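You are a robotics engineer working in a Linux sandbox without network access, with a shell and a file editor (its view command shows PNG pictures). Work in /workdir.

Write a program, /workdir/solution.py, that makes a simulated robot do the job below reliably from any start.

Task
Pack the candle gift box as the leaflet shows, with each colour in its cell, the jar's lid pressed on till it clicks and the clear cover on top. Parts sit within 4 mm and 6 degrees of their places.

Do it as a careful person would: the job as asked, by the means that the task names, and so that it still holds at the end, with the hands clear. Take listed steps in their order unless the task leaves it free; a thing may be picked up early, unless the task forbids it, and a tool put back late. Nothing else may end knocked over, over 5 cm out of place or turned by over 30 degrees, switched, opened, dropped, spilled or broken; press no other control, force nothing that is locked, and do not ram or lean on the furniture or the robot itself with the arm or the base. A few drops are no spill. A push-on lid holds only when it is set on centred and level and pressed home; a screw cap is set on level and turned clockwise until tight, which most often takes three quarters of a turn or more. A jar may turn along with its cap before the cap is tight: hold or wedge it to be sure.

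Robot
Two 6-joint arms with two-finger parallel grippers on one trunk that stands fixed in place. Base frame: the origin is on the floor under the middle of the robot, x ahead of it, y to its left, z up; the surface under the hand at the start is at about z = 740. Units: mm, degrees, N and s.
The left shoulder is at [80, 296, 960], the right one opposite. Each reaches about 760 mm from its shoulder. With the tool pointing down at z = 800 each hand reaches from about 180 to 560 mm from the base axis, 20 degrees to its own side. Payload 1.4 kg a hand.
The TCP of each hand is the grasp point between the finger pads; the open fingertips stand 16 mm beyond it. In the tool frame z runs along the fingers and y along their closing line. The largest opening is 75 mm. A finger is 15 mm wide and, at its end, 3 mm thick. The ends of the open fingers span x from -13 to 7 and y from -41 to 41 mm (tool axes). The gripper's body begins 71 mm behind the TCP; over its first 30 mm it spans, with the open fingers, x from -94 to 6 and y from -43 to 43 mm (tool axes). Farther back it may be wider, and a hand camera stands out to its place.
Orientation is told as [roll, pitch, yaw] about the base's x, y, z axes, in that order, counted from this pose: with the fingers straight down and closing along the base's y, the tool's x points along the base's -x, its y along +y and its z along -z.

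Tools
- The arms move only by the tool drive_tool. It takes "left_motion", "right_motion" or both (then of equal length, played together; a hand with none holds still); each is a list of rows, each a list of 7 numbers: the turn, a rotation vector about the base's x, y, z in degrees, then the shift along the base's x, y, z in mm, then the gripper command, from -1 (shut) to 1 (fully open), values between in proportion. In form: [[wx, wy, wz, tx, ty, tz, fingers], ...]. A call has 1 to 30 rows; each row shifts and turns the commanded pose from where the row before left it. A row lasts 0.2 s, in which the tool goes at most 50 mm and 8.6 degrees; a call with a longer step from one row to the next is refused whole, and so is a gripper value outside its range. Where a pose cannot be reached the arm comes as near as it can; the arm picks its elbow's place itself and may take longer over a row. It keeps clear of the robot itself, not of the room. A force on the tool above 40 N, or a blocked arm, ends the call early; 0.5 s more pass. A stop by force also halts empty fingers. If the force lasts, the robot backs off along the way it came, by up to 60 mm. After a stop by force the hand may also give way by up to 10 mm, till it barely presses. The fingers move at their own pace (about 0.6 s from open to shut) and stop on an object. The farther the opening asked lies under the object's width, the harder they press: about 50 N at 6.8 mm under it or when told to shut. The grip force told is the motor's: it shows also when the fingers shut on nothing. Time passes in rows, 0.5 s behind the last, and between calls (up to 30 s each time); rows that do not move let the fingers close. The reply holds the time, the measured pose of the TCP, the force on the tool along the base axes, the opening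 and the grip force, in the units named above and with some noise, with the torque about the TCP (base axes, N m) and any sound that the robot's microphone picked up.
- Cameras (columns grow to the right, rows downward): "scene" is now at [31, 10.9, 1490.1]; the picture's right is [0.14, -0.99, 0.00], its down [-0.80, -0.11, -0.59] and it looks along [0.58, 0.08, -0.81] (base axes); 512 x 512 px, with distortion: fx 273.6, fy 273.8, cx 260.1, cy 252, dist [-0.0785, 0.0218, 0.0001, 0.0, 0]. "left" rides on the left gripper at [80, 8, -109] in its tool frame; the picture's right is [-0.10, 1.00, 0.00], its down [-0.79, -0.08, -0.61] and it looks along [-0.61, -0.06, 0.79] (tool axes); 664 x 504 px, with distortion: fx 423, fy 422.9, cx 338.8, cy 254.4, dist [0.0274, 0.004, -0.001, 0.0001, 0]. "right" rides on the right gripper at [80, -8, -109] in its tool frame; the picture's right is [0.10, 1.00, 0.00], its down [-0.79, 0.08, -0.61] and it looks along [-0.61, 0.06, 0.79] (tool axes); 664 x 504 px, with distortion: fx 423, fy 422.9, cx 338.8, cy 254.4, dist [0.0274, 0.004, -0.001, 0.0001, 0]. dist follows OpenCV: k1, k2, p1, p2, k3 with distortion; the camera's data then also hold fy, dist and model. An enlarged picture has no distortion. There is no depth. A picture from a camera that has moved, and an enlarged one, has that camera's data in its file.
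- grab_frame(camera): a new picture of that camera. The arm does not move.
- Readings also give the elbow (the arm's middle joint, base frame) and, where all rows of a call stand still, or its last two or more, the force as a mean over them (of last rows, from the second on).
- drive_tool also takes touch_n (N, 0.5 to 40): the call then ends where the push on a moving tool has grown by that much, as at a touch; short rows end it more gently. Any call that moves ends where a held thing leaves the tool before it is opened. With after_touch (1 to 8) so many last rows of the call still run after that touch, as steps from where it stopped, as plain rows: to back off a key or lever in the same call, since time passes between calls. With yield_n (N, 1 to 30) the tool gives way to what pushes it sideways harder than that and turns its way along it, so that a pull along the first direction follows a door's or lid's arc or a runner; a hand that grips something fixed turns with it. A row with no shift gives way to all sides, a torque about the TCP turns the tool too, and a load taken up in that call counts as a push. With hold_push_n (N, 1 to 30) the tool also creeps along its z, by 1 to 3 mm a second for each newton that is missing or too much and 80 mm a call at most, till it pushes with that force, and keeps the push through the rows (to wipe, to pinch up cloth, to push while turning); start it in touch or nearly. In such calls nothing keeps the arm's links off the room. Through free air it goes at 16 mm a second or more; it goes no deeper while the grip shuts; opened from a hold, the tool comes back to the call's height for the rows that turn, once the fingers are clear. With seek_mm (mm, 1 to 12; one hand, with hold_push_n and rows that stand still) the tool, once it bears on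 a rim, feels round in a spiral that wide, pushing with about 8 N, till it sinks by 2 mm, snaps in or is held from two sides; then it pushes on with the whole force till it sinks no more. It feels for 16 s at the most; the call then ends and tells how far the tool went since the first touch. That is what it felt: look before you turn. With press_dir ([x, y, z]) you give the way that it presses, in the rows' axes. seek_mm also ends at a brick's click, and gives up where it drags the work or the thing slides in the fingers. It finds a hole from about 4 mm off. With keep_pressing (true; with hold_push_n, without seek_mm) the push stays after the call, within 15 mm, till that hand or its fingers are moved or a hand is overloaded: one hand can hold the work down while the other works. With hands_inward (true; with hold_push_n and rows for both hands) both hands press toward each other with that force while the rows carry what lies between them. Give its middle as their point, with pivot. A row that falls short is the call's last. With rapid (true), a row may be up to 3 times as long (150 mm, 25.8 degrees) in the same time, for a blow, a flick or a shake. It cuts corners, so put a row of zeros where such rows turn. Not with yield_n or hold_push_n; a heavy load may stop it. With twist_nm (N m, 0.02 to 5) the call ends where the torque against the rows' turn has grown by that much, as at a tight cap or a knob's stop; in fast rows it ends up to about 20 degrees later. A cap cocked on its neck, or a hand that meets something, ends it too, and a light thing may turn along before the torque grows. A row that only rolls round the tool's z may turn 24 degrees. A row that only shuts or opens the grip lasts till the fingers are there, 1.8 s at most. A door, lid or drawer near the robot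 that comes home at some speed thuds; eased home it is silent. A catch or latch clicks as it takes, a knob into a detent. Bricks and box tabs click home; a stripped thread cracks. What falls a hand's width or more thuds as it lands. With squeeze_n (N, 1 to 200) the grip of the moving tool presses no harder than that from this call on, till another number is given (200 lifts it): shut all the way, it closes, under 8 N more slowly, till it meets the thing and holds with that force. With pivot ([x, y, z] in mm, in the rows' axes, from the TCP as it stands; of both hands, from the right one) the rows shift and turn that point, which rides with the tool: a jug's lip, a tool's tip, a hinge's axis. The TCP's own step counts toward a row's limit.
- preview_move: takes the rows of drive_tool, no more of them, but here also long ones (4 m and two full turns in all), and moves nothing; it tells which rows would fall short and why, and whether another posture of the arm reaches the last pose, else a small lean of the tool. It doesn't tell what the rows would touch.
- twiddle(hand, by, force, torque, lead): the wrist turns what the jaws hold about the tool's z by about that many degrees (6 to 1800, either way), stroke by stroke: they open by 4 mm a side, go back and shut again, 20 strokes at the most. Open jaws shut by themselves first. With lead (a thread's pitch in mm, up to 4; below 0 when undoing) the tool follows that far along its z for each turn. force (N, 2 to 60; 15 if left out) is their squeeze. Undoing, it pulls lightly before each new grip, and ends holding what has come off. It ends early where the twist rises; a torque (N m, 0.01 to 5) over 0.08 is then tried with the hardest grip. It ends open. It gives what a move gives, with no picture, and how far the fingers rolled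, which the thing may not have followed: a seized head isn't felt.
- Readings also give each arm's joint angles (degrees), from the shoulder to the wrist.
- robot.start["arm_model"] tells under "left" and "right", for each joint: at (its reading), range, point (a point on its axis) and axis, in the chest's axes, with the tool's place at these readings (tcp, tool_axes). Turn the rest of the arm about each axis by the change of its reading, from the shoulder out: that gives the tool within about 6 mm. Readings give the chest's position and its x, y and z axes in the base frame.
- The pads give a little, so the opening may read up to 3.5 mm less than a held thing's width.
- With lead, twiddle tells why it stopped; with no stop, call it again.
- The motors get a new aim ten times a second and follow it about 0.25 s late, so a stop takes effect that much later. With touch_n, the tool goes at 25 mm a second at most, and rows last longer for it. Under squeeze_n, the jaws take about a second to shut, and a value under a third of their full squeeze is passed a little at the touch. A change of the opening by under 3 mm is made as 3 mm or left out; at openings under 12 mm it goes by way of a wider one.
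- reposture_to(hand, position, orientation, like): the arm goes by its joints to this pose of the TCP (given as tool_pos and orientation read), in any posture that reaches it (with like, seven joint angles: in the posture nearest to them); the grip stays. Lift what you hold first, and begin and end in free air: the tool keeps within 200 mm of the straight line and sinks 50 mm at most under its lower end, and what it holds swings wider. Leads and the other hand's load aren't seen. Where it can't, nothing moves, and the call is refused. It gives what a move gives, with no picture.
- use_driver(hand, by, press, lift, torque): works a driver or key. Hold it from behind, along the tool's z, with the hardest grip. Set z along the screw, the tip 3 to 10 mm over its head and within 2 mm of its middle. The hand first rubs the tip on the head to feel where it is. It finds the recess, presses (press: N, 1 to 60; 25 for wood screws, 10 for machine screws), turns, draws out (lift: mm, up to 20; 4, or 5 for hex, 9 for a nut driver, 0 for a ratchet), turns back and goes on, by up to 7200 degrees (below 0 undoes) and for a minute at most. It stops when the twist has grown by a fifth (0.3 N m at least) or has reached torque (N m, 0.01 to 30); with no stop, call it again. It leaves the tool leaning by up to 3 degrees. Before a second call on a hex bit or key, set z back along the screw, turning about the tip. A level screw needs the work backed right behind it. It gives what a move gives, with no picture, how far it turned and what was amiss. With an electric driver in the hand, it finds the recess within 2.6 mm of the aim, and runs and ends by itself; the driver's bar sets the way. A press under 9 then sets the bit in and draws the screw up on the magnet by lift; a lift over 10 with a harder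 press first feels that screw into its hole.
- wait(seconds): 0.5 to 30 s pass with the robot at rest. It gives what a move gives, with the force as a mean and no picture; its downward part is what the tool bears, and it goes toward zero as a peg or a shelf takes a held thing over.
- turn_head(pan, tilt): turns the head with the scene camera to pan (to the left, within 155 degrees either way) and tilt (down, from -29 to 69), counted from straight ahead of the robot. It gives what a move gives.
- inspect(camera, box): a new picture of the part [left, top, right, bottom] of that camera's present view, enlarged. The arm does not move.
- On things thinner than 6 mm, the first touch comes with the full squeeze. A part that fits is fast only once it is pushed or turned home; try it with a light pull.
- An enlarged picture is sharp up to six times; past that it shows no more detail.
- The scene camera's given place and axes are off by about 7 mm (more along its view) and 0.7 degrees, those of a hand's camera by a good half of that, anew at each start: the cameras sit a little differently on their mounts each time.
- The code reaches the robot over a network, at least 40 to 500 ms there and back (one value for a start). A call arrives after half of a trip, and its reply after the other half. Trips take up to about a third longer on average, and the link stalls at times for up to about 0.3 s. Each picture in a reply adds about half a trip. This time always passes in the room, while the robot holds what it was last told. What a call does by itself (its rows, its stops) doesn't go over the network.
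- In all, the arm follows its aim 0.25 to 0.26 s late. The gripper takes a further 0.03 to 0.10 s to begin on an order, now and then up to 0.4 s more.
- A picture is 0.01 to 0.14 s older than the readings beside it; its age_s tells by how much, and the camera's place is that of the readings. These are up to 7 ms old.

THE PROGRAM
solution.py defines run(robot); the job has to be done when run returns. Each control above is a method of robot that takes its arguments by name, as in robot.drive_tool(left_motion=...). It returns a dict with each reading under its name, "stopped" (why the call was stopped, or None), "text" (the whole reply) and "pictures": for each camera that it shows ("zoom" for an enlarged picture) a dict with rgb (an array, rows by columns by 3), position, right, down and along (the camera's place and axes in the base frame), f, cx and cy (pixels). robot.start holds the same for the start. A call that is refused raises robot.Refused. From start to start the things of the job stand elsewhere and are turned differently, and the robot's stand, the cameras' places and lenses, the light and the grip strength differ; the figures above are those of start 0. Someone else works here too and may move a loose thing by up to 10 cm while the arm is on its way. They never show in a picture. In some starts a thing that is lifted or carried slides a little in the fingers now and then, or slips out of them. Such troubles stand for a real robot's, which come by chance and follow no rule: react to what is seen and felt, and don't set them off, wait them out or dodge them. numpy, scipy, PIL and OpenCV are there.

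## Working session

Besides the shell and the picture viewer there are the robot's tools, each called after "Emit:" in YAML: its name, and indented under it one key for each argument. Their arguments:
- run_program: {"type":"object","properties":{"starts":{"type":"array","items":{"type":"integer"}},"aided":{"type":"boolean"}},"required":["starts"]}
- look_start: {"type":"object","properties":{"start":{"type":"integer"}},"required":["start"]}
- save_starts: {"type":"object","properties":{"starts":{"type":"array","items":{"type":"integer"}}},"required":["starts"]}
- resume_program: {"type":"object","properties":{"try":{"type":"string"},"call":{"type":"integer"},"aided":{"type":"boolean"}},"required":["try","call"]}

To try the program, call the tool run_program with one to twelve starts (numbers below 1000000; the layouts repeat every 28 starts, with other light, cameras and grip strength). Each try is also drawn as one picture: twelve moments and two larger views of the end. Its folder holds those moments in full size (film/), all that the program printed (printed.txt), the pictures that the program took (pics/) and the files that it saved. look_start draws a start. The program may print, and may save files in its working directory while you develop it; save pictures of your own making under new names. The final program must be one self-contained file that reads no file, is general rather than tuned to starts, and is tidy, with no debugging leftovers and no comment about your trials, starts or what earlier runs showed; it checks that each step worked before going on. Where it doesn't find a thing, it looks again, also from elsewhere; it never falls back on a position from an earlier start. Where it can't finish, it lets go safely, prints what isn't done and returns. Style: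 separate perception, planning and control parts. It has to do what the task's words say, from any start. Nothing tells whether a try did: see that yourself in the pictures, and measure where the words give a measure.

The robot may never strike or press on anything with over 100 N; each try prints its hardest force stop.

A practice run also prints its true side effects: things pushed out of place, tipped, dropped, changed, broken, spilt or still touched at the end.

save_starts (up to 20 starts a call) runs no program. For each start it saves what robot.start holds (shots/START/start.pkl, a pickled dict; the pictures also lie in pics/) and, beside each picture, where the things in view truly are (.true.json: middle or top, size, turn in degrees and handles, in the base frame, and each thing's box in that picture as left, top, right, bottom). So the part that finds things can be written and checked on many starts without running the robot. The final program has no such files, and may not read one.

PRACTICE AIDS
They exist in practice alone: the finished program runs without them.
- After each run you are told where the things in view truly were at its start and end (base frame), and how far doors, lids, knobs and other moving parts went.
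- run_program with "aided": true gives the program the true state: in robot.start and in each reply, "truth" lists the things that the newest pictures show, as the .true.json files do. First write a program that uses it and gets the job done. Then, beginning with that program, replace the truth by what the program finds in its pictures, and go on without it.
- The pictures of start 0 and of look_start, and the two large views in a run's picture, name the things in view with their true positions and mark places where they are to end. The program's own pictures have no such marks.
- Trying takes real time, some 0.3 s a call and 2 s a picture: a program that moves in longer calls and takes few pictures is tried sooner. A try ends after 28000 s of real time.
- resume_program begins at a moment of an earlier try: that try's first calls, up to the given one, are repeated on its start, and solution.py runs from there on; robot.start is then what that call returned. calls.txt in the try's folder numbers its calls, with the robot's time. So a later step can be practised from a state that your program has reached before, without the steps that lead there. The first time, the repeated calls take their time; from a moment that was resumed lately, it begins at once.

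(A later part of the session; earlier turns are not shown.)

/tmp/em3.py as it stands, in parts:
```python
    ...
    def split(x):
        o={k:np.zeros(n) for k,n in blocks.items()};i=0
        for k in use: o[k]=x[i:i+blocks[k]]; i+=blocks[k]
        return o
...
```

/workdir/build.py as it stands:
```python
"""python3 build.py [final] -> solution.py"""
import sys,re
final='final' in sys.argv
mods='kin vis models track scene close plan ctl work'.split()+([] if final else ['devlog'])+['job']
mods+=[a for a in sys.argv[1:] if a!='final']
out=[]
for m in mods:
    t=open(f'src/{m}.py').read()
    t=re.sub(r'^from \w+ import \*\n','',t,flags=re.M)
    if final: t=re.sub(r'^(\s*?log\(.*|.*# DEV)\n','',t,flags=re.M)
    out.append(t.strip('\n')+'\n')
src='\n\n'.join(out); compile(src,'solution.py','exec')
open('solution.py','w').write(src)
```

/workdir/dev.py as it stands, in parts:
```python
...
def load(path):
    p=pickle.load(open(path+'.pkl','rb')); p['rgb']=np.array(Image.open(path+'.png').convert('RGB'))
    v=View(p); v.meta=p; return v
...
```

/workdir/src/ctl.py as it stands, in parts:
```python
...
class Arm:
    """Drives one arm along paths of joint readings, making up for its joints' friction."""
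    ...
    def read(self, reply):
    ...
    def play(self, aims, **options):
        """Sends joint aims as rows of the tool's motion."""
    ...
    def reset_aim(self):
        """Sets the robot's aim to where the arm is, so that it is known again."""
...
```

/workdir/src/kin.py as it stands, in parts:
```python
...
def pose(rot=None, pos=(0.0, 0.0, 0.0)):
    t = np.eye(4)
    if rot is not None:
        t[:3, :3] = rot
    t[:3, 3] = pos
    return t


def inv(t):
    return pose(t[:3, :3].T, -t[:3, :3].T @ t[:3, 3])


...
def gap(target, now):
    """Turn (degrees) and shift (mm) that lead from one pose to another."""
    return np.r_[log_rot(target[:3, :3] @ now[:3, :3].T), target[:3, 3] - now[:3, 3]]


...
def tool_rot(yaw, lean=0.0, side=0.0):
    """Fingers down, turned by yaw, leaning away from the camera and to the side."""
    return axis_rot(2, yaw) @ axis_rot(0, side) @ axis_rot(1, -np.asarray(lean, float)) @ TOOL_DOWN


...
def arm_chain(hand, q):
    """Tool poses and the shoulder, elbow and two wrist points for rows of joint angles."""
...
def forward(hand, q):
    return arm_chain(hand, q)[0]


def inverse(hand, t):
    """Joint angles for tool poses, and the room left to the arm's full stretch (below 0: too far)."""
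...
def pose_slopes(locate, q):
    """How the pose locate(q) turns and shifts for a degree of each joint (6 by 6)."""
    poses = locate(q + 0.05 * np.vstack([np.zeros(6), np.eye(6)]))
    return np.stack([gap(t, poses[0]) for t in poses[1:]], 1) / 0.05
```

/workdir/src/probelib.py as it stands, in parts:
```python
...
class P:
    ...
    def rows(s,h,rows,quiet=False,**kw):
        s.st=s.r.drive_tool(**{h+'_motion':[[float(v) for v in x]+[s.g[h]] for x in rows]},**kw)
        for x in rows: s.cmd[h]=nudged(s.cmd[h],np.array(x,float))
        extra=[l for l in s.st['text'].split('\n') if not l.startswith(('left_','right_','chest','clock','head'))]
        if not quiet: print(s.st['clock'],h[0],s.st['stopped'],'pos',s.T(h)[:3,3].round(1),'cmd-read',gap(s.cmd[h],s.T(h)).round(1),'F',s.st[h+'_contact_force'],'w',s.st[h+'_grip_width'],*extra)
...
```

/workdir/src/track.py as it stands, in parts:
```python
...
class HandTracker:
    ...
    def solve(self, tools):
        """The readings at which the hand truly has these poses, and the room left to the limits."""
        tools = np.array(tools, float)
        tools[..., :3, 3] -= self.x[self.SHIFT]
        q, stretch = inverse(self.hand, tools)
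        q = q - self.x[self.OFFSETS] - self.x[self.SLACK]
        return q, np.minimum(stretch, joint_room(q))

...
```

View /tmp/o.png

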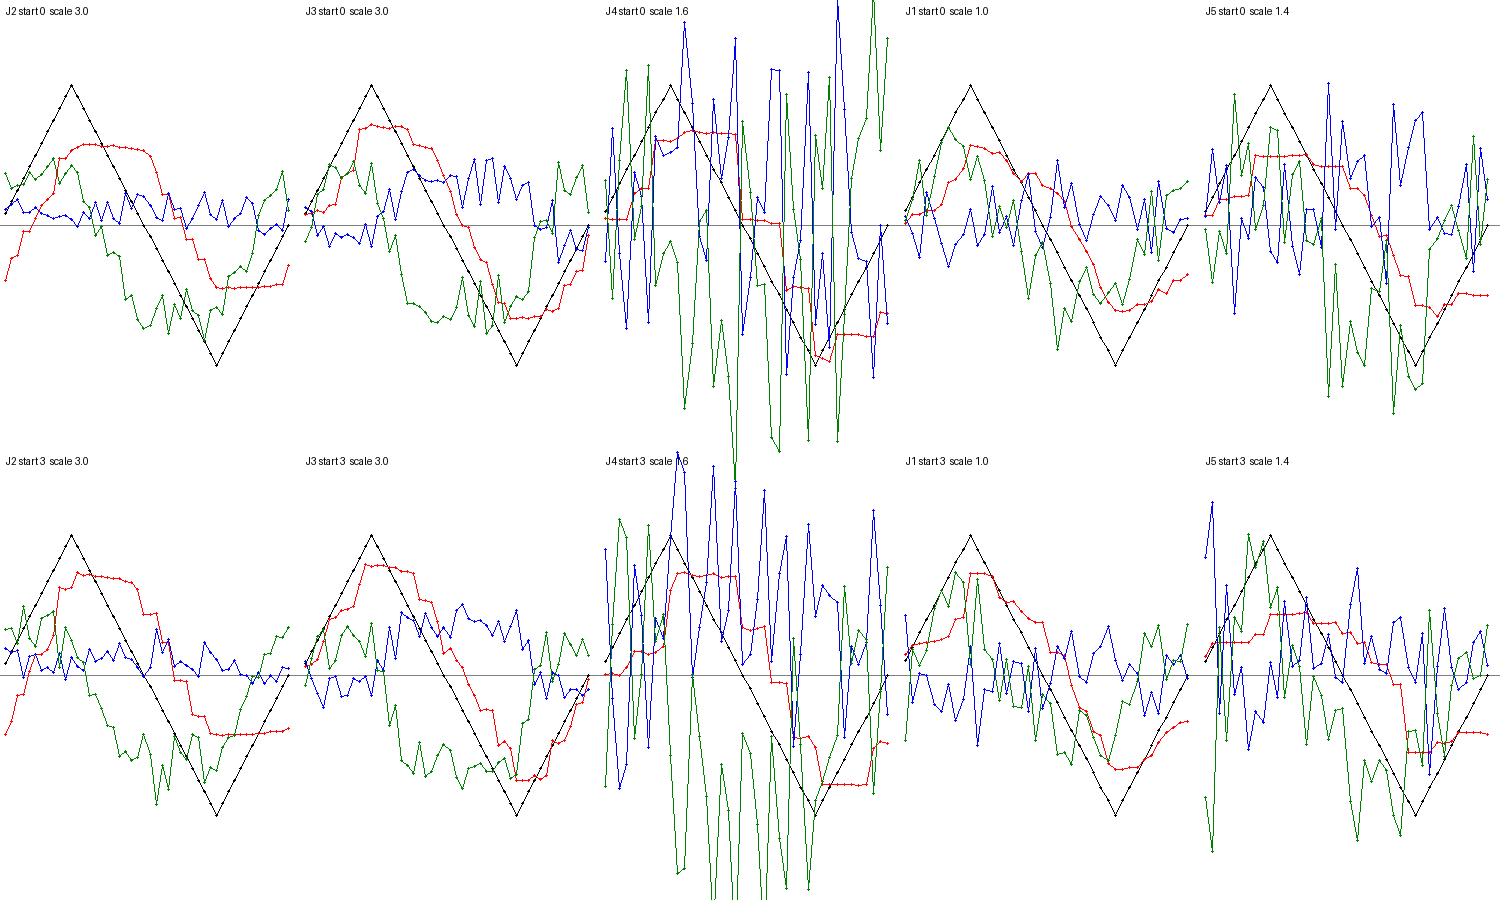

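```bash
cd /workdir; cat > /tmp/f2.py <<'EOF'
import sys,pickle; sys.path.insert(0,'src')
from kin import *
np.set_printoptions(precision=2,suppress=True,linewidth=200,floatmode='fixed')
for st in (0,3):
    rec=pickle.load(open(f'runs/014_start{st}/rec.pkl','rb'))
    print('START',st)
    for j in (1,2):
        R=[r for r in rec if r['tag']=='pulse%d'%j]
        print('pulse J%d'%(j+1),' '.join('%.1f:%.2f'%(r['aims'][0][j]-r['q0'][j],(r['q']-r['q0'])[j]) for r in R))
    for t in ('dither0','dither1'):
        R=np.array([r['aims'][-1]-r['q'] for r in rec if r['tag']==t]); print(t,'mean',R.mean(0),'sd',R.std(0))
    for i,r in enumerate(rec):
        if r['tag'].startswith('move'):
            s=np.sign(r['aims'][-1]-r['aim0']); print(r['tag'],(r['aims'][-1]-r['q']),'after',rec[i+1]['q']-r['q'])
    R=[r for r in rec if r['tag']=='pose']
    for k in range(0,len(R),4):
        L=np.array([r['aims'][-1]-r['q'] for r in R[k:k+4]])
        print(R[k]['q'].round(),'sag',L[1:].T@[.25,.5,.25],'band',L[1:].T@[-.25,.5,-.25],'rep',L[1]-L[3])
EOF
python3 /tmp/f2.py
```

```text
START 0
pulse J2 1.4:0.00 1.7:0.12 2.0:0.38 2.3:0.25 2.6:0.45 2.9:0.71 3.2:0.76 3.6:1.07 -1.1:0.02 -1.4:0.02 -1.8:-0.05 -2.1:0.00 -2.4:-0.02 -2.7:-0.07 -3.0:-0.22 -3.5:-0.18
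pulse J3 1.2:-0.03 1.5:-0.01 1.8:0.64 2.1:0.80 2.4:1.04 2.7:1.09 3.0:0.54 3.5:0.94 -1.2:-0.02 -1.5:0.00 -1.8:-0.28 -2.1:-0.27 -2.4:-0.39 -2.6:-0.62 -3.0:-0.02 -3.6:-1.10
dither0 mean [ 0.19 -0.10 -0.48  0.14  0.04  0.17] sd [0.13 0.21 0.34 0.27 0.09 0.09]
dither1 mean [ 0.27  0.09 -0.69  0.39 -0.00  0.14] sd [0.09 0.13 0.19 0.10 0.09 0.09]
move1 [0.73 1.00 0.37 0.70 0.63 0.62] after [ 0.02  0.00  0.01 -0.01  0.00  0.01]
move1 [-0.03 -0.36 -1.43 -0.01 -0.81 -0.40] after [-0.01 -0.05  0.05 -0.06 -0.21 -0.00]
move1 [ 0.50  1.25 -1.26  1.14  0.49  0.51] after [ 0.03 -0.00  0.00 -0.00  0.06 -0.05]
move1 [ 0.26 -0.79 -0.08 -0.26 -0.42 -0.20] after [-0.02 -0.00  0.00  0.01 -0.10 -0.02]
move2 [ 0.68  1.62 -0.48  1.13  0.72  0.84] after [-0.00 -0.00  0.02  0.02 -0.00 -0.00]
move2 [-0.02 -0.13 -1.53 -0.15 -0.61 -0.39] after [ 0.00  0.00 -0.04  0.02 -0.03 -0.09]
move2 [ 0.50  1.80 -1.42  1.33  0.62  0.50] after [ 0.03  0.02 -0.02  0.01  0.08  0.02]
move2 [ 0.09 -0.71 -0.34  0.08 -0.54 -0.09] after [-0.02 -0.01  0.01  0.01 -0.08 -0.02]
move4 [ 0.41  1.41 -0.28  1.15  0.24  0.51] after [ 0.02  0.02 -0.00  0.03  0.03  0.01]
move4 [ 0.12 -0.81 -1.58 -0.10 -0.30 -0.15] after [-0.01 -0.04  0.02 -0.05 -0.02 -0.00]
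move4 [ 0.59  1.16 -1.06  0.74  0.40  0.60] after [ 0.01  0.01 -0.03  0.01  0.00  0.00]
move4 [-0.08 -1.13  0.43 -0.45 -0.40 -0.13] after [-0.03 -0.04  0.30 -0.22 -0.01 -0.02]
move8 [0.75 1.48 0.12 0.96 0.51 0.72] after [0.02 0.01 0.01 0.03 0.01 0.01]
move8 [-0.14 -1.25 -1.49 -0.17 -0.41 -0.27] after [-0.01 -0.03 -0.00 -0.04 -0.01 -0.01]
move8 [ 0.57  1.65 -1.38  1.36  0.39  0.67] after [ 0.01  0.01 -0.01 -0.00 -0.02 -0.07]
move8 [-0.13 -1.18 -0.18  0.14 -0.58 -0.36] after [-0.01 -0.02  0.01 -0.06 -0.01 -0.01]
move16 [ 0.70  1.36 -0.44  0.96  0.45  0.60] after [ 0.02 -0.01  0.01  0.00  0.01  0.01]
move16 [-0.06 -1.03 -1.84  0.13 -0.37 -0.29] after [-0.00 -0.01 -0.03  0.02 -0.00 -0.00]
move16 [ 0.70  1.65 -1.45  1.18  0.58  0.70] after [ 0.01  0.01 -0.01 -0.00  0.00  0.01]
move16 [-0.28 -1.36  0.35 -0.33 -0.71 -0.12] after [-0.01 -0.01  0.01  0.00 -0.00 -0.01]
[  9.00  22.00 112.00  50.00  92.00   9.00] sag [ 0.30 -0.09 -0.04  0.06 -0.22  0.31] band [0.26 1.19 0.43 0.37 0.46 0.49] rep [-0.11  0.15 -0.20  0.15  0.19 -0.01]
[ 26.00  34.00  94.00  18.00  82.00 -10.00] sag [ 0.34  0.24 -0.76  0.49  0.04  0.16] band [0.38 1.21 0.53 0.73 0.51 0.67] rep [ 0.26  0.02  0.63 -0.81  0.30  0.07]
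[ 40.00  39.00  81.00  46.00  85.00 -18.00] sag [ 0.35  0.61 -1.23  0.62  0.03  0.28] band [0.37 1.32 0.07 0.77 0.36 0.51] rep [-0.00 -0.07 -0.05  0.44 -0.10  0.12]
[-16.00  36.00  88.00  49.00  93.00   3.00] sag [ 0.30 -0.09  0.32  0.59 -0.05  0.40] band [0.33 1.41 0.72 0.96 0.67 0.60] rep [-0.01 -0.47  0.95 -0.31 -0.08  0.09]
[ 1.00  4.00 99.00 81.00 92.00  1.00] sag [ 0.35  0.02 -0.02 -0.06 -0.22  0.40] band [0.43 0.79 0.87 0.37 0.51 0.58] rep [ 0.10  0.05 -0.08 -0.06  0.00  0.10]
START 3
pulse J2 1.5:0.01 1.8:-0.05 2.1:0.06 2.4:0.22 2.7:0.51 3.0:0.95 3.3:1.04 3.7:0.95 -0.9:0.00 -1.2:0.03 -1.6:-0.06 -1.9:-0.04 -2.2:0.02 -2.5:-0.03 -2.8:0.01 -3.3:-0.23
pulse J3 1.1:0.08 1.5:0.09 1.8:0.38 2.0:0.56 2.4:0.35 2.7:0.67 2.9:1.21 3.4:0.83 -1.3:0.01 -1.6:0.01 -1.9:-0.12 -2.2:-0.91 -2.6:-0.82 -2.7:-0.58 -3.0:-0.16 -3.5:-0.48
dither0 mean [ 0.15 -0.07 -0.29  0.02 -0.01  0.17] sd [0.10 0.23 0.44 0.18 0.04 0.11]
dither1 mean [ 0.22  0.21 -0.67  0.40 -0.02  0.22] sd [0.08 0.11 0.24 0.11 0.07 0.08]
move1 [ 0.53  1.22 -0.02  0.98  0.63  0.81] after [0.01 0.01 0.01 0.08 0.04 0.01]
move1 [ 0.12 -0.80 -0.53 -0.55 -0.76 -0.08] after [-0.04 -0.02  0.02 -0.05 -0.10 -0.04]
move1 [ 0.27  0.96 -0.45  1.02  0.56  0.87] after [ 0.01 -0.01  0.02  0.00  0.03  0.10]
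move1 [ 0.15 -1.08  0.46 -0.31 -0.78 -0.40] after [ 0.07 -0.01  0.02 -0.00  0.07 -0.04]
move2 [0.34 1.08 0.28 1.05 0.62 0.82] after [0.03 0.00 0.01 0.09 0.09 0.02]
move2 [ 0.20 -0.49 -0.77 -0.43 -0.89 -0.38] after [ 0.01 -0.00 -0.02  0.01 -0.03 -0.09]
move2 [ 0.49  1.22 -0.66  1.34  0.68  0.87] after [ 0.00  0.01  0.01 -0.01  0.01  0.02]
move2 [ 0.24 -1.15  0.34 -0.54 -0.75 -0.21] after [-0.01  0.02  0.05 -0.08 -0.14 -0.10]
move4 [ 0.76  1.68 -0.04  1.24  0.77  0.82] after [ 0.01 -0.02  0.05 -0.00  0.03  0.01]
move4 [-0.16 -1.04 -1.13 -0.49 -0.97 -0.46] after [-0.02 -0.04  0.02 -0.05 -0.04 -0.01]
move4 [ 0.68  1.55 -1.06  1.04  0.76  0.87] after [ 0.02  0.13 -0.06  0.29  0.05  0.01]
move4 [ 0.00 -0.86 -0.05 -0.24 -0.56 -0.34] after [-0.00  0.00  0.00 -0.00 -0.01 -0.00]
move8 [ 0.64  1.37 -0.28  1.20  0.74  0.91] after [0.01 0.01 0.01 0.00 0.00 0.00]
move8 [ 0.10 -1.04 -1.80 -0.10 -0.54 -0.13] after [-0.00 -0.01 -0.03  0.02 -0.00 -0.00]
move8 [ 0.64  1.28 -1.62  1.20  0.66  0.74] after [ 0.01  0.02 -0.02 -0.00  0.00  0.00]
move8 [-0.13 -1.13  0.09 -0.40 -0.84 -0.45] after [-0.01 -0.01  0.01  0.00 -0.00 -0.01]
move16 [ 0.68  1.66 -0.33  1.52  0.72  1.03] after [-0.01  0.05 -0.04  0.05 -0.04  0.16]
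move16 [ 0.12 -0.93 -1.94 -0.30 -0.48 -0.10] after [-0.00  0.01 -0.06  0.04 -0.00 -0.00]
move16 [ 0.61  1.37 -1.52  1.15  0.66  0.71] after [ 0.01  0.01 -0.01 -0.00  0.00  0.01]
move16 [-0.10 -1.52  0.62 -0.73 -0.73 -0.32] after [ 0.00 -0.02  0.04 -0.04  0.00  0.00]
[  9.00  22.00 112.00  50.00  92.00  10.00] sag [ 0.27  0.11 -0.25 -0.04 -0.24  0.19] band [0.36 0.95 0.77 0.35 0.68 0.46] rep [ 0.13 -0.20  0.30 -0.31  0.13  0.14]
[ 26.00  34.00  94.00  17.00  82.00 -10.00] sag [ 0.31  0.02 -0.77  0.50 -0.00  0.21] band [0.28 1.00 0.86 0.55 0.64 0.55] rep [-0.08 -0.10  0.04  0.04  0.17  0.36]
[ 40.00  40.00  81.00  46.00  84.00 -18.00] sag [ 0.23  0.47 -1.03  0.56  0.00  0.15] band [0.25 1.10 0.51 0.79 0.75 0.48] rep [ 0.13  0.31 -0.20  0.26  0.19 -0.03]
[-16.00  36.00  89.00  50.00  92.00   4.00] sag [ 0.24 -0.09  0.29 -0.12 -0.05  0.23] band [0.43 1.21 0.72 0.59 0.74 0.53] rep [ 0.04 -0.48  0.80 -0.22  0.07  0.25]
[ 1.00  4.00 99.00 82.00 92.00  1.00] sag [ 0.33  0.07 -0.01 -0.19 -0.26  0.44] band [0.23 0.78 0.81 0.63 0.57 0.33] rep [ 0.05 -0.60  0.50 -0.14  0.03  0.06]
```

```bash
cd /workdir; cat > /tmp/f3.py <<'EOF'
import sys,pickle; sys.path.insert(0,'src')
from kin import *
np.set_printoptions(precision=2,suppress=True,linewidth=200,floatmode='fixed')
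for st in (0,3):
    rec=pickle.load(open(f'runs/014_start{st}/rec.pkl','rb'))
    print('START',st)
    r=rec[0]; print('first',r['aim0']-r['q0'],gap(forward('left',r['aim0']),forward('left',r['q0'])))
    R=[r for r in rec if r['tag']=='dither1']; G=np.array([gap(forward('left',r['aims'][-1]),forward('left',r['q'])) for r in R]); print('dither',G.mean(0),G.std(0))
    R=[r for r in rec if r['tag']=='dither0']; G=np.array([gap(forward('left',r['aims'][-1]),forward('left',r['q'])) for r in R]); print('dither',G.mean(0),G.std(0))
    R=[r for r in rec if r['tag']=='pose']
    for k in range(0,len(R),4):
        G=np.array([gap(forward('left',r['aims'][-1]),forward('left',r['q'])) for r in R[k:k+4]])
        print(R[k]['q'].round(),'sag',G[1:].T@[.25,.5,.25],'rep',G[1]-G[3])
    for j in (1,2,3):
        R=[r for r in rec if r['tag']=='ramp%d'%j]
        if st==0:
            for k in (1,2,3): print('ramp',j+1,'J',k+1,' '.join('%.1f'%(r['q']-rec[1]['aims'][-1])[k] for r in R))
EOF
python3 /tmp/f3.py; head -c 1500 runs/014_start0/calls.txt
```

```text
START 0
first [ 0.03  0.01 -0.01 -0.00 -0.01  0.02] [-0.01 -0.00 -0.00 -0.00 -0.19 -0.00]
dither [-0.13 -0.16 -0.14  0.57 -2.73  2.49] [0.13 0.18 0.07 0.82 0.55 1.29]
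dither [-0.20 -0.38 -0.01  1.07 -2.15  3.06] [0.10 0.22 0.12 0.94 0.82 1.64]
[  9.00  22.00 112.00  50.00  92.00   9.00] sag [-0.13 -0.08 -0.05 -0.52 -2.09  1.58] rep [ 0.20  0.07  0.12  0.49  1.10 -0.01]
[ 26.00  34.00  94.00  18.00  82.00 -10.00] sag [ 0.06 -0.05 -0.18 -0.71 -2.69  2.54] rep [ 0.10 -0.21 -0.00 -0.89 -1.39 -2.49]
[ 40.00  39.00  81.00  46.00  85.00 -18.00] sag [ 0.05 -0.02 -0.10 -0.19 -3.33  1.83] rep [ 0.09  0.35  0.07 -1.42  0.63  0.39]
[-16.00  36.00  88.00  49.00  93.00   3.00] sag [-0.22  0.75  0.04 -3.93 -3.54  0.57] rep [-0.16  0.13  0.07 -2.82 -1.21 -0.90]
[ 1.00  4.00 99.00 81.00 92.00  1.00] sag [-0.11 -0.08 -0.00 -0.02 -2.21  0.66] rep [-0.00 -0.09  0.00  0.62 -0.50  0.10]
ramp 2 J 2 -1.2 -0.7 -0.7 -0.1 -0.1 0.1 0.4 0.5 0.7 1.4 1.4 1.6 1.7 1.7 1.7 1.7 1.7 1.7 1.7 1.7 1.7 1.6 1.6 1.6 1.5 1.1 0.7 0.7 0.1 0.2 -0.3 -0.3 -0.7 -0.7 -1.1 -1.3 -1.4 -1.3 -1.4 -1.3 -1.3 -1.3 -1.3 -1.3 -1.3 -1.3 -1.3 -0.9
ramp 2 J 3 1.0 0.9 1.0 0.9 0.9 0.9 0.8 0.8 0.9 0.8 0.8 0.8 0.8 0.6 0.6 0.6 0.6 0.6 0.5 0.6 0.5 0.5 0.5 0.5 0.5 0.4 0.4 0.4 0.4 0.4 0.4 0.4 0.4 0.4 0.5 0.4 0.4 0.3 0.3 0.3 0.3 0.3 0.3 0.3 0.3 0.3 0.3 0.2
ramp 2 J 4 0.3 0.3 0.2 0.3 0.3 0.3 0.3 0.3 0.1 0.1 0.1 0.2 0.2 0.1 0.1 0.2 0.1 0.1 0.1 0.1 0.1 0.1 0.1 0.1 0.1 0.1 0.1 0.1 0.1 0.1 0.0 0.1 0.1 0.1 -0.0 0.1 0.1 0.1 0.1 0.1 0.1 0.1 0.1 0.1 0.1 0.1 0.0 0.1
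ramp 3 J 2 -0.9 -0.9 -0.9 -0.8 -0.8 -0.8 -0.8 -0.8 -0.8 -0.9 -0.8 -0.8 -0.8 -0.7 -0.7 -0.7 -0.7 -0.7 -0.7 -0.7 -0.7 -0.7 -0.7 -0.7 -0.7 -0.7 -0.7 -0.7 -0.6 -0.7 -0.6 -0.7 -0.6 -0.6 -0.6 -0.6 -0.6 -0.6 -0.7 -0.6 -0.6 -0.6 -0.6 -0.6 -0.6 -0.6 -0.6 -0.6
ramp 3 J 3 0.2 0.2 0.3 0.3 0.4 0.4 1.0 1.1 1.2 2.1 2.1 2.2 2.1 2.1 2.1 2.1 2.1 2.1 1.7 1.7 1.7 1.6 1.4 1.1 0.7 0.2 -0.0 -0.1 -0.5 -0.7 -0.8 -1.3 -1.7 -1.7 -2.0 -2.0 -2.0 -2.0 -2.0 -2.0 -1.8 -1.8 -1.8 -1.3 -1.3 -1.0 -1.0 -0.2
ramp 3 J 4 0.1 0.1 0.0 0.1 0.1 0.1 0.1 0.1 0.1 0.1 0.1 0.1 0.1 0.1 0.1 0.1 0.1 0.1 0.1 0.1 0.1 0.1 0.1 0.1 0.1 0.1 0.1 0.1 0.1 0.1 0.2 0.1 0.1 0.1 0.2 0.1 0.1 0.1 0.1 0.1 0.0 0.1 0.1 0.1 0.1 0.0 0.0 0.1
ramp 4 J 2 -0.6 -0.6 -0.6 -0.6 -0.6 -0.6 -0.6 -0.5 -0.5 -0.5 -0.5 -0.5 -0.5 -0.5 -0.5 -0.5 -0.5 -0.5 -0.5 -0.5 -0.5 -0.5 -0.5 -0.4 -0.4 -0.5 -0.5 -0.5 -0.5 -0.4 -0.4 -0.5 -0.4 -0.4 -0.4 -0.4 -0.4 -0.4 -0.4 -0.4
ramp 4 J 3 -0.2 -0.2 -0.2 -0.1 -0.1 -0.2 -0.1 -0.2 -0.2 -0.1 -0.2 -0.1 -0.2 -0.1 -0.1 -0.1 -0.1 -0.1 -0.1 -0.1 -0.1 -0.1 -0.1 -0.1 -0.2 -0.0 -0.1 -0.1 -0.1 -0.1 -0.1 -0.0 -0.1 -0.1 -0.1 -0.1 -0.0 -0.0 -0.0 0.0
ramp 4 J 4 0.1 0.1 0.1 0.1 0.4 0.4 0.4 1.0 1.0 1.0 1.0 1.1 1.1 1.1 1.0 1.1 1.0 1.0 1.0 0.1 0.1 0.1 0.1 0.0 0.0 -0.8 -0.7 -0.7 -0.7 -1.5 -1.5 -1.6 -1.2 -1.2 -1.2 -1.3 -1.3 -1.3 -1.0 -1.0
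START 3
first [ 0.02 -0.02  0.02 -0.02  0.01 -0.07] [ 0.01 -0.01 -0.08  0.01 -0.01 -0.02]
dither [-0.11 -0.00 -0.02  0.41 -2.40  1.49] [0.12 0.21 0.05 1.12 0.68 1.15]
dither [-0.20 -0.28  0.01  0.75 -1.77  1.98] [0.10 0.18 0.04 1.35 0.84 1.47]
[  9.00  22.00 112.00  50.00  92.00  10.00] sag [-0.17 -0.19 -0.15  0.86 -2.01  1.28] rep [ 0.09 -0.22  0.03 -0.23 -0.40 -0.21]
[ 26.00  34.00  94.00  17.00  82.00 -10.00] sag [-0.09 -0.21 -0.17 -0.41 -2.81  4.54] rep [-0.10  0.09  0.45  0.20  0.99  0.50]
[ 40.00  40.00  81.00  46.00  84.00 -18.00] sag [ 0.05 -0.07 -0.14  0.08 -2.21  2.16] rep [ 0.37  0.17 -0.08 -0.69 -0.11 -1.72]
[-16.00  36.00  89.00  50.00  92.00   4.00] sag [ 0.02  0.07 -0.09 -1.07 -2.07  0.49] rep [-0.03  0.10  0.21 -2.40 -1.10 -0.19]
[ 1.00  4.00 99.00 82.00 92.00  1.00] sag [-0.17 -0.15  0.05  0.57 -2.28  0.44] rep [ 0.03 -0.23  0.01 -1.82 -0.22  0.36]
1 0.9 s reposture_to
2 3.5 s drive_tool
3 4.9 s drive_tool
4 6.0 s drive_tool
5 7.2 s drive_tool
6 8.3 s drive_tool
7 9.4 s drive_tool
8 10.7 s drive_tool
9 11.8 s drive_tool
10 12.9 s drive_tool
11 14.1 s drive_tool
12 15.2 s drive_tool
13 16.4 s drive_tool
14 17.5 s drive_tool
15 18.7 s drive_tool
16 19.9 s drive_tool
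17 21.0 s drive_tool
18 22.1 s drive_tool
19 23.2 s drive_tool
20 24.4 s drive_tool
21 25.6 s drive_tool
22 26.7 s drive_tool
23 27.9 s drive_tool
24 29.0 s drive_tool
25 30.1 s drive_tool
26 31.3 s drive_tool
27 32.5 s drive_tool
28 33.6 s drive_tool
29 34.7 s drive_tool
30 35.9 s drive_tool
31 37.0 s drive_tool
32 38.2 s drive_tool
33 39.3 s drive_tool
34 40.5 s drive_tool
35 41.6 s drive_tool
36 42.8 s drive_tool
37 43.9 s drive_tool
38 45.1 s drive_tool
39 46.2 s drive_tool
40 47.4 s drive_tool
41 48.5 s drive_tool
42 49.6 s drive_tool
43 50.8 s drive_tool
44 51.9 s drive_tool
45 53.1 s drive_tool
46 54.2 s drive_tool
47 55.4 s drive_tool
48 56.5 s drive_tool
49 57.7 s drive_tool
50 58.8 s drive_tool
51 59.9 s drive_tool
52 61.1 s drive_tool
53 62.2 s drive_tool
54 63.4 s drive_tool
55 64.5 s drive_tool
56 65.7 s drive_tool
57 66.8 s drive_tool
58 68.0 s drive_tool
59 69.1 s drive_tool
60 70.2 s drive_tool
61 71.3 s drive_tool
62 72.5 s drive_tool
63 73.7 s drive_tool
64 74.8 s drive_tool
65 75.9 s drive_tool
66 77.1 s drive_tool
67 78.2 s drive_tool
68 79.4 s drive_tool
69 80.5 s drive_tool
70 81.7 s drive_tool
71 82.8 s drive_tool
72 84.0 s drive_tool
73
```

```bash
cd /workdir; cat > /tmp/f4.py <<'EOF'
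import sys,pickle; sys.path.insert(0,'src')
from kin import *
np.set_printoptions(precision=2,suppress=True,linewidth=200,floatmode='fixed')
K=np.array([80,80,80,20,10,10.])
def feats(hand,q):
    S=pose_slopes(lambda a:forward(hand,a),q); Ji=np.linalg.inv(S)
    t,p=arm_chain(hand,q+0.05*np.vstack([np.zeros(6),np.eye(6)]))
    body=apply_all(t,(-44,0,-100))
    z=np.column_stack([p[:,1,2],p[:,2,2],body[:,2],t[:,2,3]])
    lever=np.degrees((z[1:]-z[0])/0.05)/1000   # m per rad
    G=np.degrees(lever*9.81/K[:,None])  # deg per kg
    return Ji,G
def apply_all(t,p): return t[:,:3,:3]@np.array(p,float)+t[:,:3,3]
def obs(path,hand):
    out=[]
    for r in pickle.load(open(path,'rb')):
        if r.get('hand','left')!=hand: continue
        A=r['aims']
        if 'rec' in path:
            if not r['tag'].startswith(('move','pose','go')): continue
            aim=A[-1]; s=np.sign(r['q']-r['q0']); ok=np.abs(r['q']-r['q0'])>1
        else:
            if len(A)<4 or np.abs(A[-1]-A[-2]).max()<1e-6: continue
            aim=A[-2]; s=np.sign(A[-2]-A[-1]); 
            tail=A[-2]-A[max(0,len(A)-8)]
            ok=(np.abs(r['q']-r['q0'])>1)&(s*(r['q']-r['q0'])>0)&((len(A)<8)|(s*tail>0.3))
        out.append((r['q'],aim,s,ok,r['clock']))
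    return out
import glob
for path in ['runs/014_start0/rec.pkl','runs/014_start3/rec.pkl','runs/013_start0/plays.pkl']+sorted(glob.glob('runs/010_*/plays.pkl')):
  for hand in ('left','right'):
    try: O=obs(path,hand)
    except Exception as e: print(path,e); continue
    if len(O)<10: continue
    X=[];Y=[];Jn=[]
    for q,aim,s,ok,c in O:
        Ji,G=feats(hand,q); load=np.abs(G@[.8,1.,1.,0])
        for j in np.flatnonzero(ok):
            e=np.eye(6)[j]
            X.append(np.r_[Ji[j],G[j,:3],e*s[j],e[1:4]*s[j]*(load[j]-[0,5,3,3,0,0][j])]); Y.append(aim[j]-q[j]); Jn.append(j)
    X=np.array(X);Y=np.array(Y);Jn=np.array(Jn)
    w0=1/np.array([.12,.25,.3,.25,.12,.12])[Jn]; w=w0
    for it in range(6):
        x=np.linalg.solve((X*w[:,None]**2).T@X+1e-2*np.eye(X.shape[1]),(X*w[:,None]**2).T@Y); r=Y-X@x; w=w0/np.sqrt(1+(r*w0/2)**2)
    print(path[5:17],hand,len(O),'d',x[:6],'m',x[6:9],'band',x[9:15],'load',x[15:],'\n     rms',np.array([1.48*np.median(np.abs(r[Jn==j])) for j in range(6)]),'load typ',load)
EOF
python3 /tmp/f4.py
```

```text
014_start0/r left 47 d [-0.16 -0.09 -0.10  0.78 -3.03  0.77] m [ 0.06  0.23 -0.22] band [0.32 1.06 0.78 0.90 0.52 0.51] load [0.12 0.01 0.14] 
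     rms [0.15 0.25 0.36 0.27 0.14 0.19] load typ [0.00 3.69 3.60 0.34 0.08 0.00]
014_start3/r left 47 d [-0.18  0.02 -0.04  0.62 -2.79 -0.41] m [-0.04  0.33 -0.23] band [0.27 0.96 0.78 0.86 0.70 0.54] load [0.13 0.07 0.06] 
     rms [0.19 0.21 0.47 0.23 0.16 0.15] load typ [0.00 3.65 3.60 0.33 0.07 0.00]
013_start0/p left 146 d [ 0.02 -0.08 -0.03  1.03  0.69  0.79] m [ 0.01  0.05 -0.00] band [0.44 1.11 0.63 0.78 0.60 0.56] load [0.11 0.23 0.08] 
     rms [0.22 0.19 0.32 0.26 0.13 0.09] load typ [0.00 1.22 3.27 3.39 0.19 0.00]
010_start10/ left 18 d [ 0.04 -0.03 -0.00 -0.13  0.17  0.37] m [-0.11 -0.12  0.18] band [0.41 1.18 1.25 0.60 0.57 0.65] load [ 0.19 -0.65  0.00] 
     rms [0.08 0.19 0.34 0.16 0.06 0.03] load typ [0.00 2.89 3.56 0.11 0.02 0.00]
010_start10/ right 33 d [ 0.03  0.03  0.02 -0.02 -0.18  0.48] m [ 0.06 -0.06  0.13] band [0.42 1.06 0.72 0.57 0.72 0.61] load [ 0.17 -0.04 -0.04] 
     rms [0.08 0.26 0.28 0.19 0.07 0.11] load typ [0.00 2.86 3.55 0.07 0.14 0.00]
010_start13/ right 33 d [-0.01  0.05  0.01  0.38  0.41 -0.04] m [ 0.30 -0.20  0.20] band [0.38 1.22 0.96 0.82 0.52 0.82] load [ 0.12 -0.47  0.10] 
     rms [0.08 0.16 0.37 0.19 0.07 0.04] load typ [0.00 2.98 3.55 0.05 0.01 0.00]
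010_start2/p left 21 d [-0.00  0.14  0.13 -0.17  0.95 -0.89] m [ 0.05 -0.00  0.15] band [0.46 1.21 2.10 0.63 0.58 0.48] load [ 0.18 -2.34  0.07] 
     rms [0.07 0.32 0.32 0.31 0.04 0.16] load typ [0.00 2.77 3.57 0.13 0.01 0.00]
010_start2/p right 35 d [-0.09  0.12  0.05 -0.48 -0.10 -0.82] m [ 0.20 -0.00  0.07] band [0.49 1.11 0.80 0.50 0.84 0.79] load [ 0.13  0.05 -0.09] 
     rms [0.12 0.32 0.25 0.26 0.07 0.11] load typ [0.00 2.76 3.56 0.09 0.02 0.00]
```

```bash
cd /workdir; cat > /tmp/f5.py <<'EOF'
exec(open('/tmp/f4.py').read().split('import glob')[0])
for st in (0,3):
    rec=pickle.load(open(f'runs/014_start{st}/rec.pkl','rb'))
    print(' '.join('%.2f/%.2f'%tuple((r['aims'][-1]-r['q'])[[0,5]]) for r in rec if r['tag'].startswith('dither')))
    print('ramp0',' '.join('%.2f'%((r['aims'][-1]-r['q'])[0]) for r in rec if r['tag']=='ramp0'))
    print('ramp4 J1',' '.join('%.2f'%((r['aims'][-1]-r['q'])[0]) for r in rec if r['tag']=='ramp4'))
    print('pulse J1',' '.join('%.2f'%((r['aims'][-1]-r['q'])[0]) for r in rec if r['tag'].startswith('pulse')))
O=obs('runs/013_start0/plays.pkl','left')
print(' '.join('%d:%.1f'%(c,(aim-q)[0]-.44*s[0]) for q,aim,s,ok,c in O if ok[0]))
EOF
python3 /tmp/f5.py
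```

```text
-0.04/0.18 0.25/0.10 0.13/0.15 0.13/0.07 0.38/0.40 0.07/0.16 0.36/0.19 0.23/0.14 0.23/0.04 0.19/0.15 0.30/0.06 0.16/0.09 0.22/0.13 0.43/0.29 0.26/0.08 0.37/0.27
ramp0 0.09 0.13 0.23 0.30 0.40 0.45 0.40 0.47 0.50 0.43 0.34 0.25 0.19 0.08 0.04 0.03 -0.01 -0.16 -0.26 -0.28 -0.36 -0.43 -0.46 -0.39 -0.40 -0.41 -0.42 -0.36 -0.34 -0.39 -0.29 -0.19 -0.13 -0.03 0.04 0.06 0.19 0.19 0.30 0.36
ramp4 J1 0.34 0.34 0.29 0.29 0.29 0.29 0.27 0.26 0.28 0.28 0.28 0.25 0.24 0.24 0.22 0.24 0.20 0.20 0.19 0.18 0.19 0.18 0.19 0.16 0.17 0.15 0.15 0.12 0.11 0.13 0.13 0.15 0.21 0.14 0.14 0.11 0.11 0.16 0.17 0.17
pulse J1 0.15 0.23 0.09 0.20 0.21 0.19 0.22 0.21 0.25 0.19 0.20 0.16 0.18 0.22 0.16 0.17 0.19 0.19 0.15 0.07 0.15 0.11 0.16 0.07 0.08 0.03 0.09 -0.05 0.02 0.12 0.09 -0.10
0.05/0.08 0.16/0.10 0.03/0.06 0.10/0.13 0.05/0.11 0.27/0.35 0.31/0.34 0.20/0.19 0.10/0.19 0.38/0.35 0.18/0.16 0.20/0.11 0.21/0.28 0.18/0.23 0.25/0.16 0.30/0.29
ramp0 -0.05 -0.01 0.08 0.17 0.26 0.34 0.43 0.41 0.49 0.28 0.18 0.08 -0.01 0.05 -0.02 -0.12 -0.15 -0.20 -0.28 -0.38 -0.26 -0.36 -0.44 -0.33 -0.27 -0.34 -0.30 -0.37 -0.27 -0.33 -0.23 -0.14 -0.04 0.00 0.08 0.08 0.11 0.17 0.24 0.33
ramp4 J1 0.32 0.30 0.28 0.29 0.28 0.27 0.29 0.26 0.25 0.24 0.24 0.22 0.22 0.20 0.19 0.21 0.20 0.19 0.19 0.21 0.19 0.23 0.19 0.19 0.18 0.17 0.15 0.14 0.18 0.17 0.17 0.17 0.11 0.13 0.13 0.10 0.09 0.15 0.15 0.14
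pulse J1 0.14 0.11 0.12 0.13 0.10 0.13 0.10 0.14 0.13 0.15 0.14 0.11 0.13 0.12 0.05 0.06 0.03 -0.01 0.02 0.01 0.00 -0.03 0.05 -0.02 -0.02 -0.01 -0.10 0.01 0.07 0.02 -0.08 0.05
5:0.1 25:-0.0 30:-0.0 35:-0.0 41:0.5 71:-0.2 131:0.0 139:-0.2 191:-0.2 200:-0.1 302:-0.3 311:-0.1 396:-0.5 405:-0.5 433:-0.4
```

```bash
cd /workdir; cat > src/p9.py <<'EOF'
from job import *
def run(robot):
    a=Arm(robot,'left'); a.reset_aim()
    c=inverse('left',pose(tool_rot(-30,20),(470,110,900)))[0]
    a.play(np.linspace(a.aim,c,10)[1:]); a.play([c,c,c])
    print(robot.preview_move(left_motion=[[0,0,0,0,0,0,1]])['text'])
    print(robot.preview_move(left_motion=[[0,0,0,0,0,0,1],[0,0,0,500,0,0,1]])['text'])
    def centre(tag):
        L=[]
        for s in (1,-1,1,-1,1):
            e=c+s*np.array([1.5,2.5,2.5,2,2,2]); a.play(list(np.linspace(a.aim,e,5)[1:])+[e,e]); L.append(gap(forward('left',a.q),forward('left',e)))
        a.play([c,c,c]); print(tag,np.array(L[1:]).mean(0))
    def raw(rows):
        for i in range(0,len(rows),30): a.read(robot.drive_tool(left_motion=[list(map(float,r))+[1] for r in rows[i:i+30]]))
    centre('first')
    raw([[0,0,.04,0,.04,0]]*120+[[0,0,-4.8,0,-4.8,0]]); centre('tiny rows')
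    raw([[0,0,0,0,30*(-1)**i,0] for i in range(60)]); centre('zigzag y')
    raw([[0,0,7*(-1)**i,0,0,0] for i in range(60)]); centre('zigzag yaw')
    raw([[0,7*(-1)**i,0,0,0,0] for i in range(60)]); centre('zigzag pitch')
    raw([[0,6*(-1)**i,3*(-1)**i,20*(-1)**i,20*(-1)**i,20*(-1)**i] for i in range(60)]); centre('zigzag all')
    for i in range(30): raw([[0,0,0,0,10*(-1)**i,0]])
    centre('calls')
    a.reset_aim(); centre('reset')
EOF
python3 build.py p9
```

```text
(no output)
```

Emit:
run_program:
  starts: [3]

```text
start 3: the program ran to its end; ended at 193 s after 97 calls; force stops 0; side effects: none; picture: runs/015_start3/film.png
truly, at the start (base frame, mm): short card divider middle [483.0, 195.0, 766.0], turned 0.0 degrees; short card divider middle [483.0, 162.0, 766.0], turned 0.0 degrees; long card divider middle [483.0, 129.0, 766.0], turned 0.0 degrees; long card divider middle [483.0, 96.0, 766.0], turned 0.0 degrees; pink tulip gift candle middle [410.0, -185.0, 776.0], turned -39.0 degrees; pink tulip gift candle middle [275.0, -100.0, 767.0], turned -166.0 degrees; green tulip gift candle middle [280.0, -199.0, 767.0], turned -152.0 degrees; green tulip gift candle middle [349.0, -277.0, 776.0], turned 22.0 degrees; orange tulip gift candle middle [456.0, -418.0, 776.0], turned -90.0 degrees; orange tulip gift candle middle [381.0, -438.0, 776.0], turned -56.0 degrees; blue tulip gift candle middle [277.0, -398.0, 767.0], turned -153.0 degrees; blue tulip gift candle middle [514.0, -305.0, 776.0], turned 112.0 degrees; white jar candle middle [438.0, -261.0, 773.0], turned -90.0 degrees; clear box cover middle [481.0, 360.0, 794.0], turned 157.0 degrees; wooden jar lid middle [542.0, -413.0, 757.0], turned 131.0 degrees
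truly, at the end (base frame, mm): short card divider middle [483.0, 195.0, 766.0], turned 0.0 degrees; short card divider middle [483.0, 162.0, 766.0], turned 0.0 degrees; long card divider middle [483.0, 129.0, 766.0], turned 0.0 degrees; long card divider middle [483.0, 96.0, 766.0], turned 0.0 degrees; pink tulip gift candle middle [410.0, -185.0, 776.0], turned -39.0 degrees; pink tulip gift candle middle [275.0, -100.0, 767.0], turned -166.0 degrees; green tulip gift candle middle [280.0, -199.0, 767.0], turned -152.0 degrees; green tulip gift candle middle [349.0, -277.0, 776.0], turned 22.0 degrees; orange tulip gift candle middle [456.0, -418.0, 776.0], turned -90.0 degrees; orange tulip gift candle middle [381.0, -438.0, 776.0], turned -56.0 degrees; blue tulip gift candle middle [277.0, -398.0, 767.0], turned -153.0 degrees; blue tulip gift candle middle [514.0, -305.0, 776.0], turned 112.0 degrees; white jar candle middle [438.0, -261.0, 773.0], turned -90.0 degrees; clear box cover middle [481.0, 360.0, 794.0], turned 157.0 degrees; wooden jar lid middle [542.0, -413.0, 757.0], turned 131.0 degrees; gift box board middle [448.0, -10.0, 751.0], turned -90.0 degrees
every row is in reach
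left hand would fall short: row 2 (row 2: the arm can't take that pose from this posture; short by 400.0 mm and 0.0 degrees; no clear posture reaches the last pose from here)
first [-0.01  0.39  0.07  0.74 -0.45 -2.38]
tiny rows [ 0.    0.41  0.02 -0.13 -5.65 -2.81]
zigzag y [ 0.01  0.33  0.11 -0.2  -4.13 -2.68]
zigzag yaw [ 0.07  0.26  0.11 -0.06 -4.9  -2.33]
zigzag pitch [-0.01  0.24  0.04 -0.73 -4.6  -3.04]
zigzag all [ 0.05  0.35  0.1   0.67 -4.63 -1.81]
calls [-0.02  0.41  0.09  0.27 -4.75 -3.11]
reset [ 0.    0.41  0.08 -0.38 -0.39 -3.01]
```

```bash
cd /workdir; cat runs/015_start3/printed.txt | cut -c1-400
```

```text
every row is in reach
left hand would fall short: row 2 (row 2: the arm can't take that pose from this posture; short by 400.0 mm and 0.0 degrees; no clear posture reaches the last pose from here)
first [-0.01  0.39  0.07  0.74 -0.45 -2.38]
tiny rows [ 0.    0.41  0.02 -0.13 -5.65 -2.81]
zigzag y [ 0.01  0.33  0.11 -0.2  -4.13 -2.68]
zigzag yaw [ 0.07  0.26  0.11 -0.06 -4.9  -2.33]
zigzag pitch [-0.01  0.24  0.04 -0.73 -4.6  -3.04]
zigzag all [ 0.05  0.35  0.1   0.67 -4.63 -1.81]
calls [-0.02  0.41  0.09  0.27 -4.75 -3.11]
reset [ 0.    0.41  0.08 -0.38 -0.39 -3.01]
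```

```bash
cd /workdir; python3 - <<'EOF'
t=open('src/p9.py').read()
i=t.index("    raw([[0,0,.04")
t=t[:i]+'''    Y=lambda v:[0,0,0,0,v,0]
    W=lambda v:[0,0,v,0,0,0]
    for tag,rows in (('5.04',[Y(5.04),Y(-5)]*100+[Y(-4)]),('5.4',[Y(5.4),Y(-5)]*15+[Y(-6)]),('.14',[Y(.14)]*100+[Y(-14)]),('.4',[Y(.4)]*30+[Y(-12)]),
                     ('.06',[Y(.06)]*100+[Y(-6)]),('w2.04',[W(2.04),W(-2)]*50+[W(-2)]),('w.014',[W(.014)]*150+[W(-2.1)])):
        raw(rows); centre(tag); a.reset_aim()
'''
open('src/p9.py','w').write(t)
EOF
python3 build.py p9
```

```text
(no output)
```

Emit:
run_program:
  starts: [3]

```text
start 3: the program ran to its end; ended at 255 s after 89 calls; force stops 0; side effects: none; picture: runs/016_start3/film.png
truly, at the start (base frame, mm): short card divider middle [483.0, 195.0, 766.0], turned 0.0 degrees; short card divider middle [483.0, 162.0, 766.0], turned 0.0 degrees; long card divider middle [483.0, 129.0, 766.0], turned 0.0 degrees; long card divider middle [483.0, 96.0, 766.0], turned 0.0 degrees; pink tulip gift candle middle [410.0, -185.0, 776.0], turned -39.0 degrees; pink tulip gift candle middle [275.0, -100.0, 767.0], turned -166.0 degrees; green tulip gift candle middle [280.0, -199.0, 767.0], turned -152.0 degrees; green tulip gift candle middle [349.0, -277.0, 776.0], turned 22.0 degrees; orange tulip gift candle middle [456.0, -418.0, 776.0], turned -90.0 degrees; orange tulip gift candle middle [381.0, -438.0, 776.0], turned -56.0 degrees; blue tulip gift candle middle [277.0, -398.0, 767.0], turned -153.0 degrees; blue tulip gift candle middle [514.0, -305.0, 776.0], turned 112.0 degrees; white jar candle middle [438.0, -261.0, 773.0], turned -90.0 degrees; clear box cover middle [481.0, 360.0, 794.0],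 turned 157.0 degrees; wooden jar lid middle [542.0, -413.0, 757.0], turned 131.0 degrees
truly, at the end (base frame, mm): short card divider middle [483.0, 195.0, 766.0], turned 0.0 degrees; short card divider middle [483.0, 162.0, 766.0], turned 0.0 degrees; long card divider middle [483.0, 129.0, 766.0], turned 0.0 degrees; long card divider middle [483.0, 96.0, 766.0], turned 0.0 degrees; pink tulip gift candle middle [410.0, -185.0, 776.0], turned -39.0 degrees; pink tulip gift candle middle [275.0, -100.0, 767.0], turned -166.0 degrees; green tulip gift candle middle [280.0, -199.0, 767.0], turned -152.0 degrees; green tulip gift candle middle [349.0, -277.0, 776.0], turned 22.0 degrees; orange tulip gift candle middle [456.0, -418.0, 776.0], turned -90.0 degrees; orange tulip gift candle middle [381.0, -438.0, 776.0], turned -56.0 degrees; blue tulip gift candle middle [277.0, -398.0, 767.0], turned -153.0 degrees; blue tulip gift candle middle [514.0, -305.0, 776.0], turned 112.0 degrees; white jar candle middle [438.0, -261.0, 773.0], turned -90.0 degrees; clear box cover middle [481.0, 360.0, 794.0], turned 157.0 degrees; wooden jar lid middle [542.0, -413.0, 757.0], turned 131.0 degrees; gift box board middle [448.0, -10.0, 751.0], turned -90.0 degrees
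every row is in reach
left hand would fall short: row 2 (row 2: the arm can't take that pose from this posture; short by 400.0 mm and 0.0 degrees; no clear posture reaches the last pose from here)
first [ 0.04  0.41  0.17  0.91  0.07 -2.54]
5.04 [ 0.04  0.3   0.03 -0.16 -5.35 -2.76]
5.4 [ 0.02  0.29  0.11 -0.23  0.58 -3.11]
.14 [-0.04  0.33  0.05  0.16 -4.35 -2.99]
.4 [-0.05  0.37  0.14 -0.61 -0.22 -2.94]
.06 [ 0.03  0.32  0.07 -0.07  4.3  -2.77]
w2.04 [-0.06  0.29  0.04  0.04 -0.5  -2.87]
w.014 [-0.06  0.21 -0.46 -0.08  0.45 -2.19]
```

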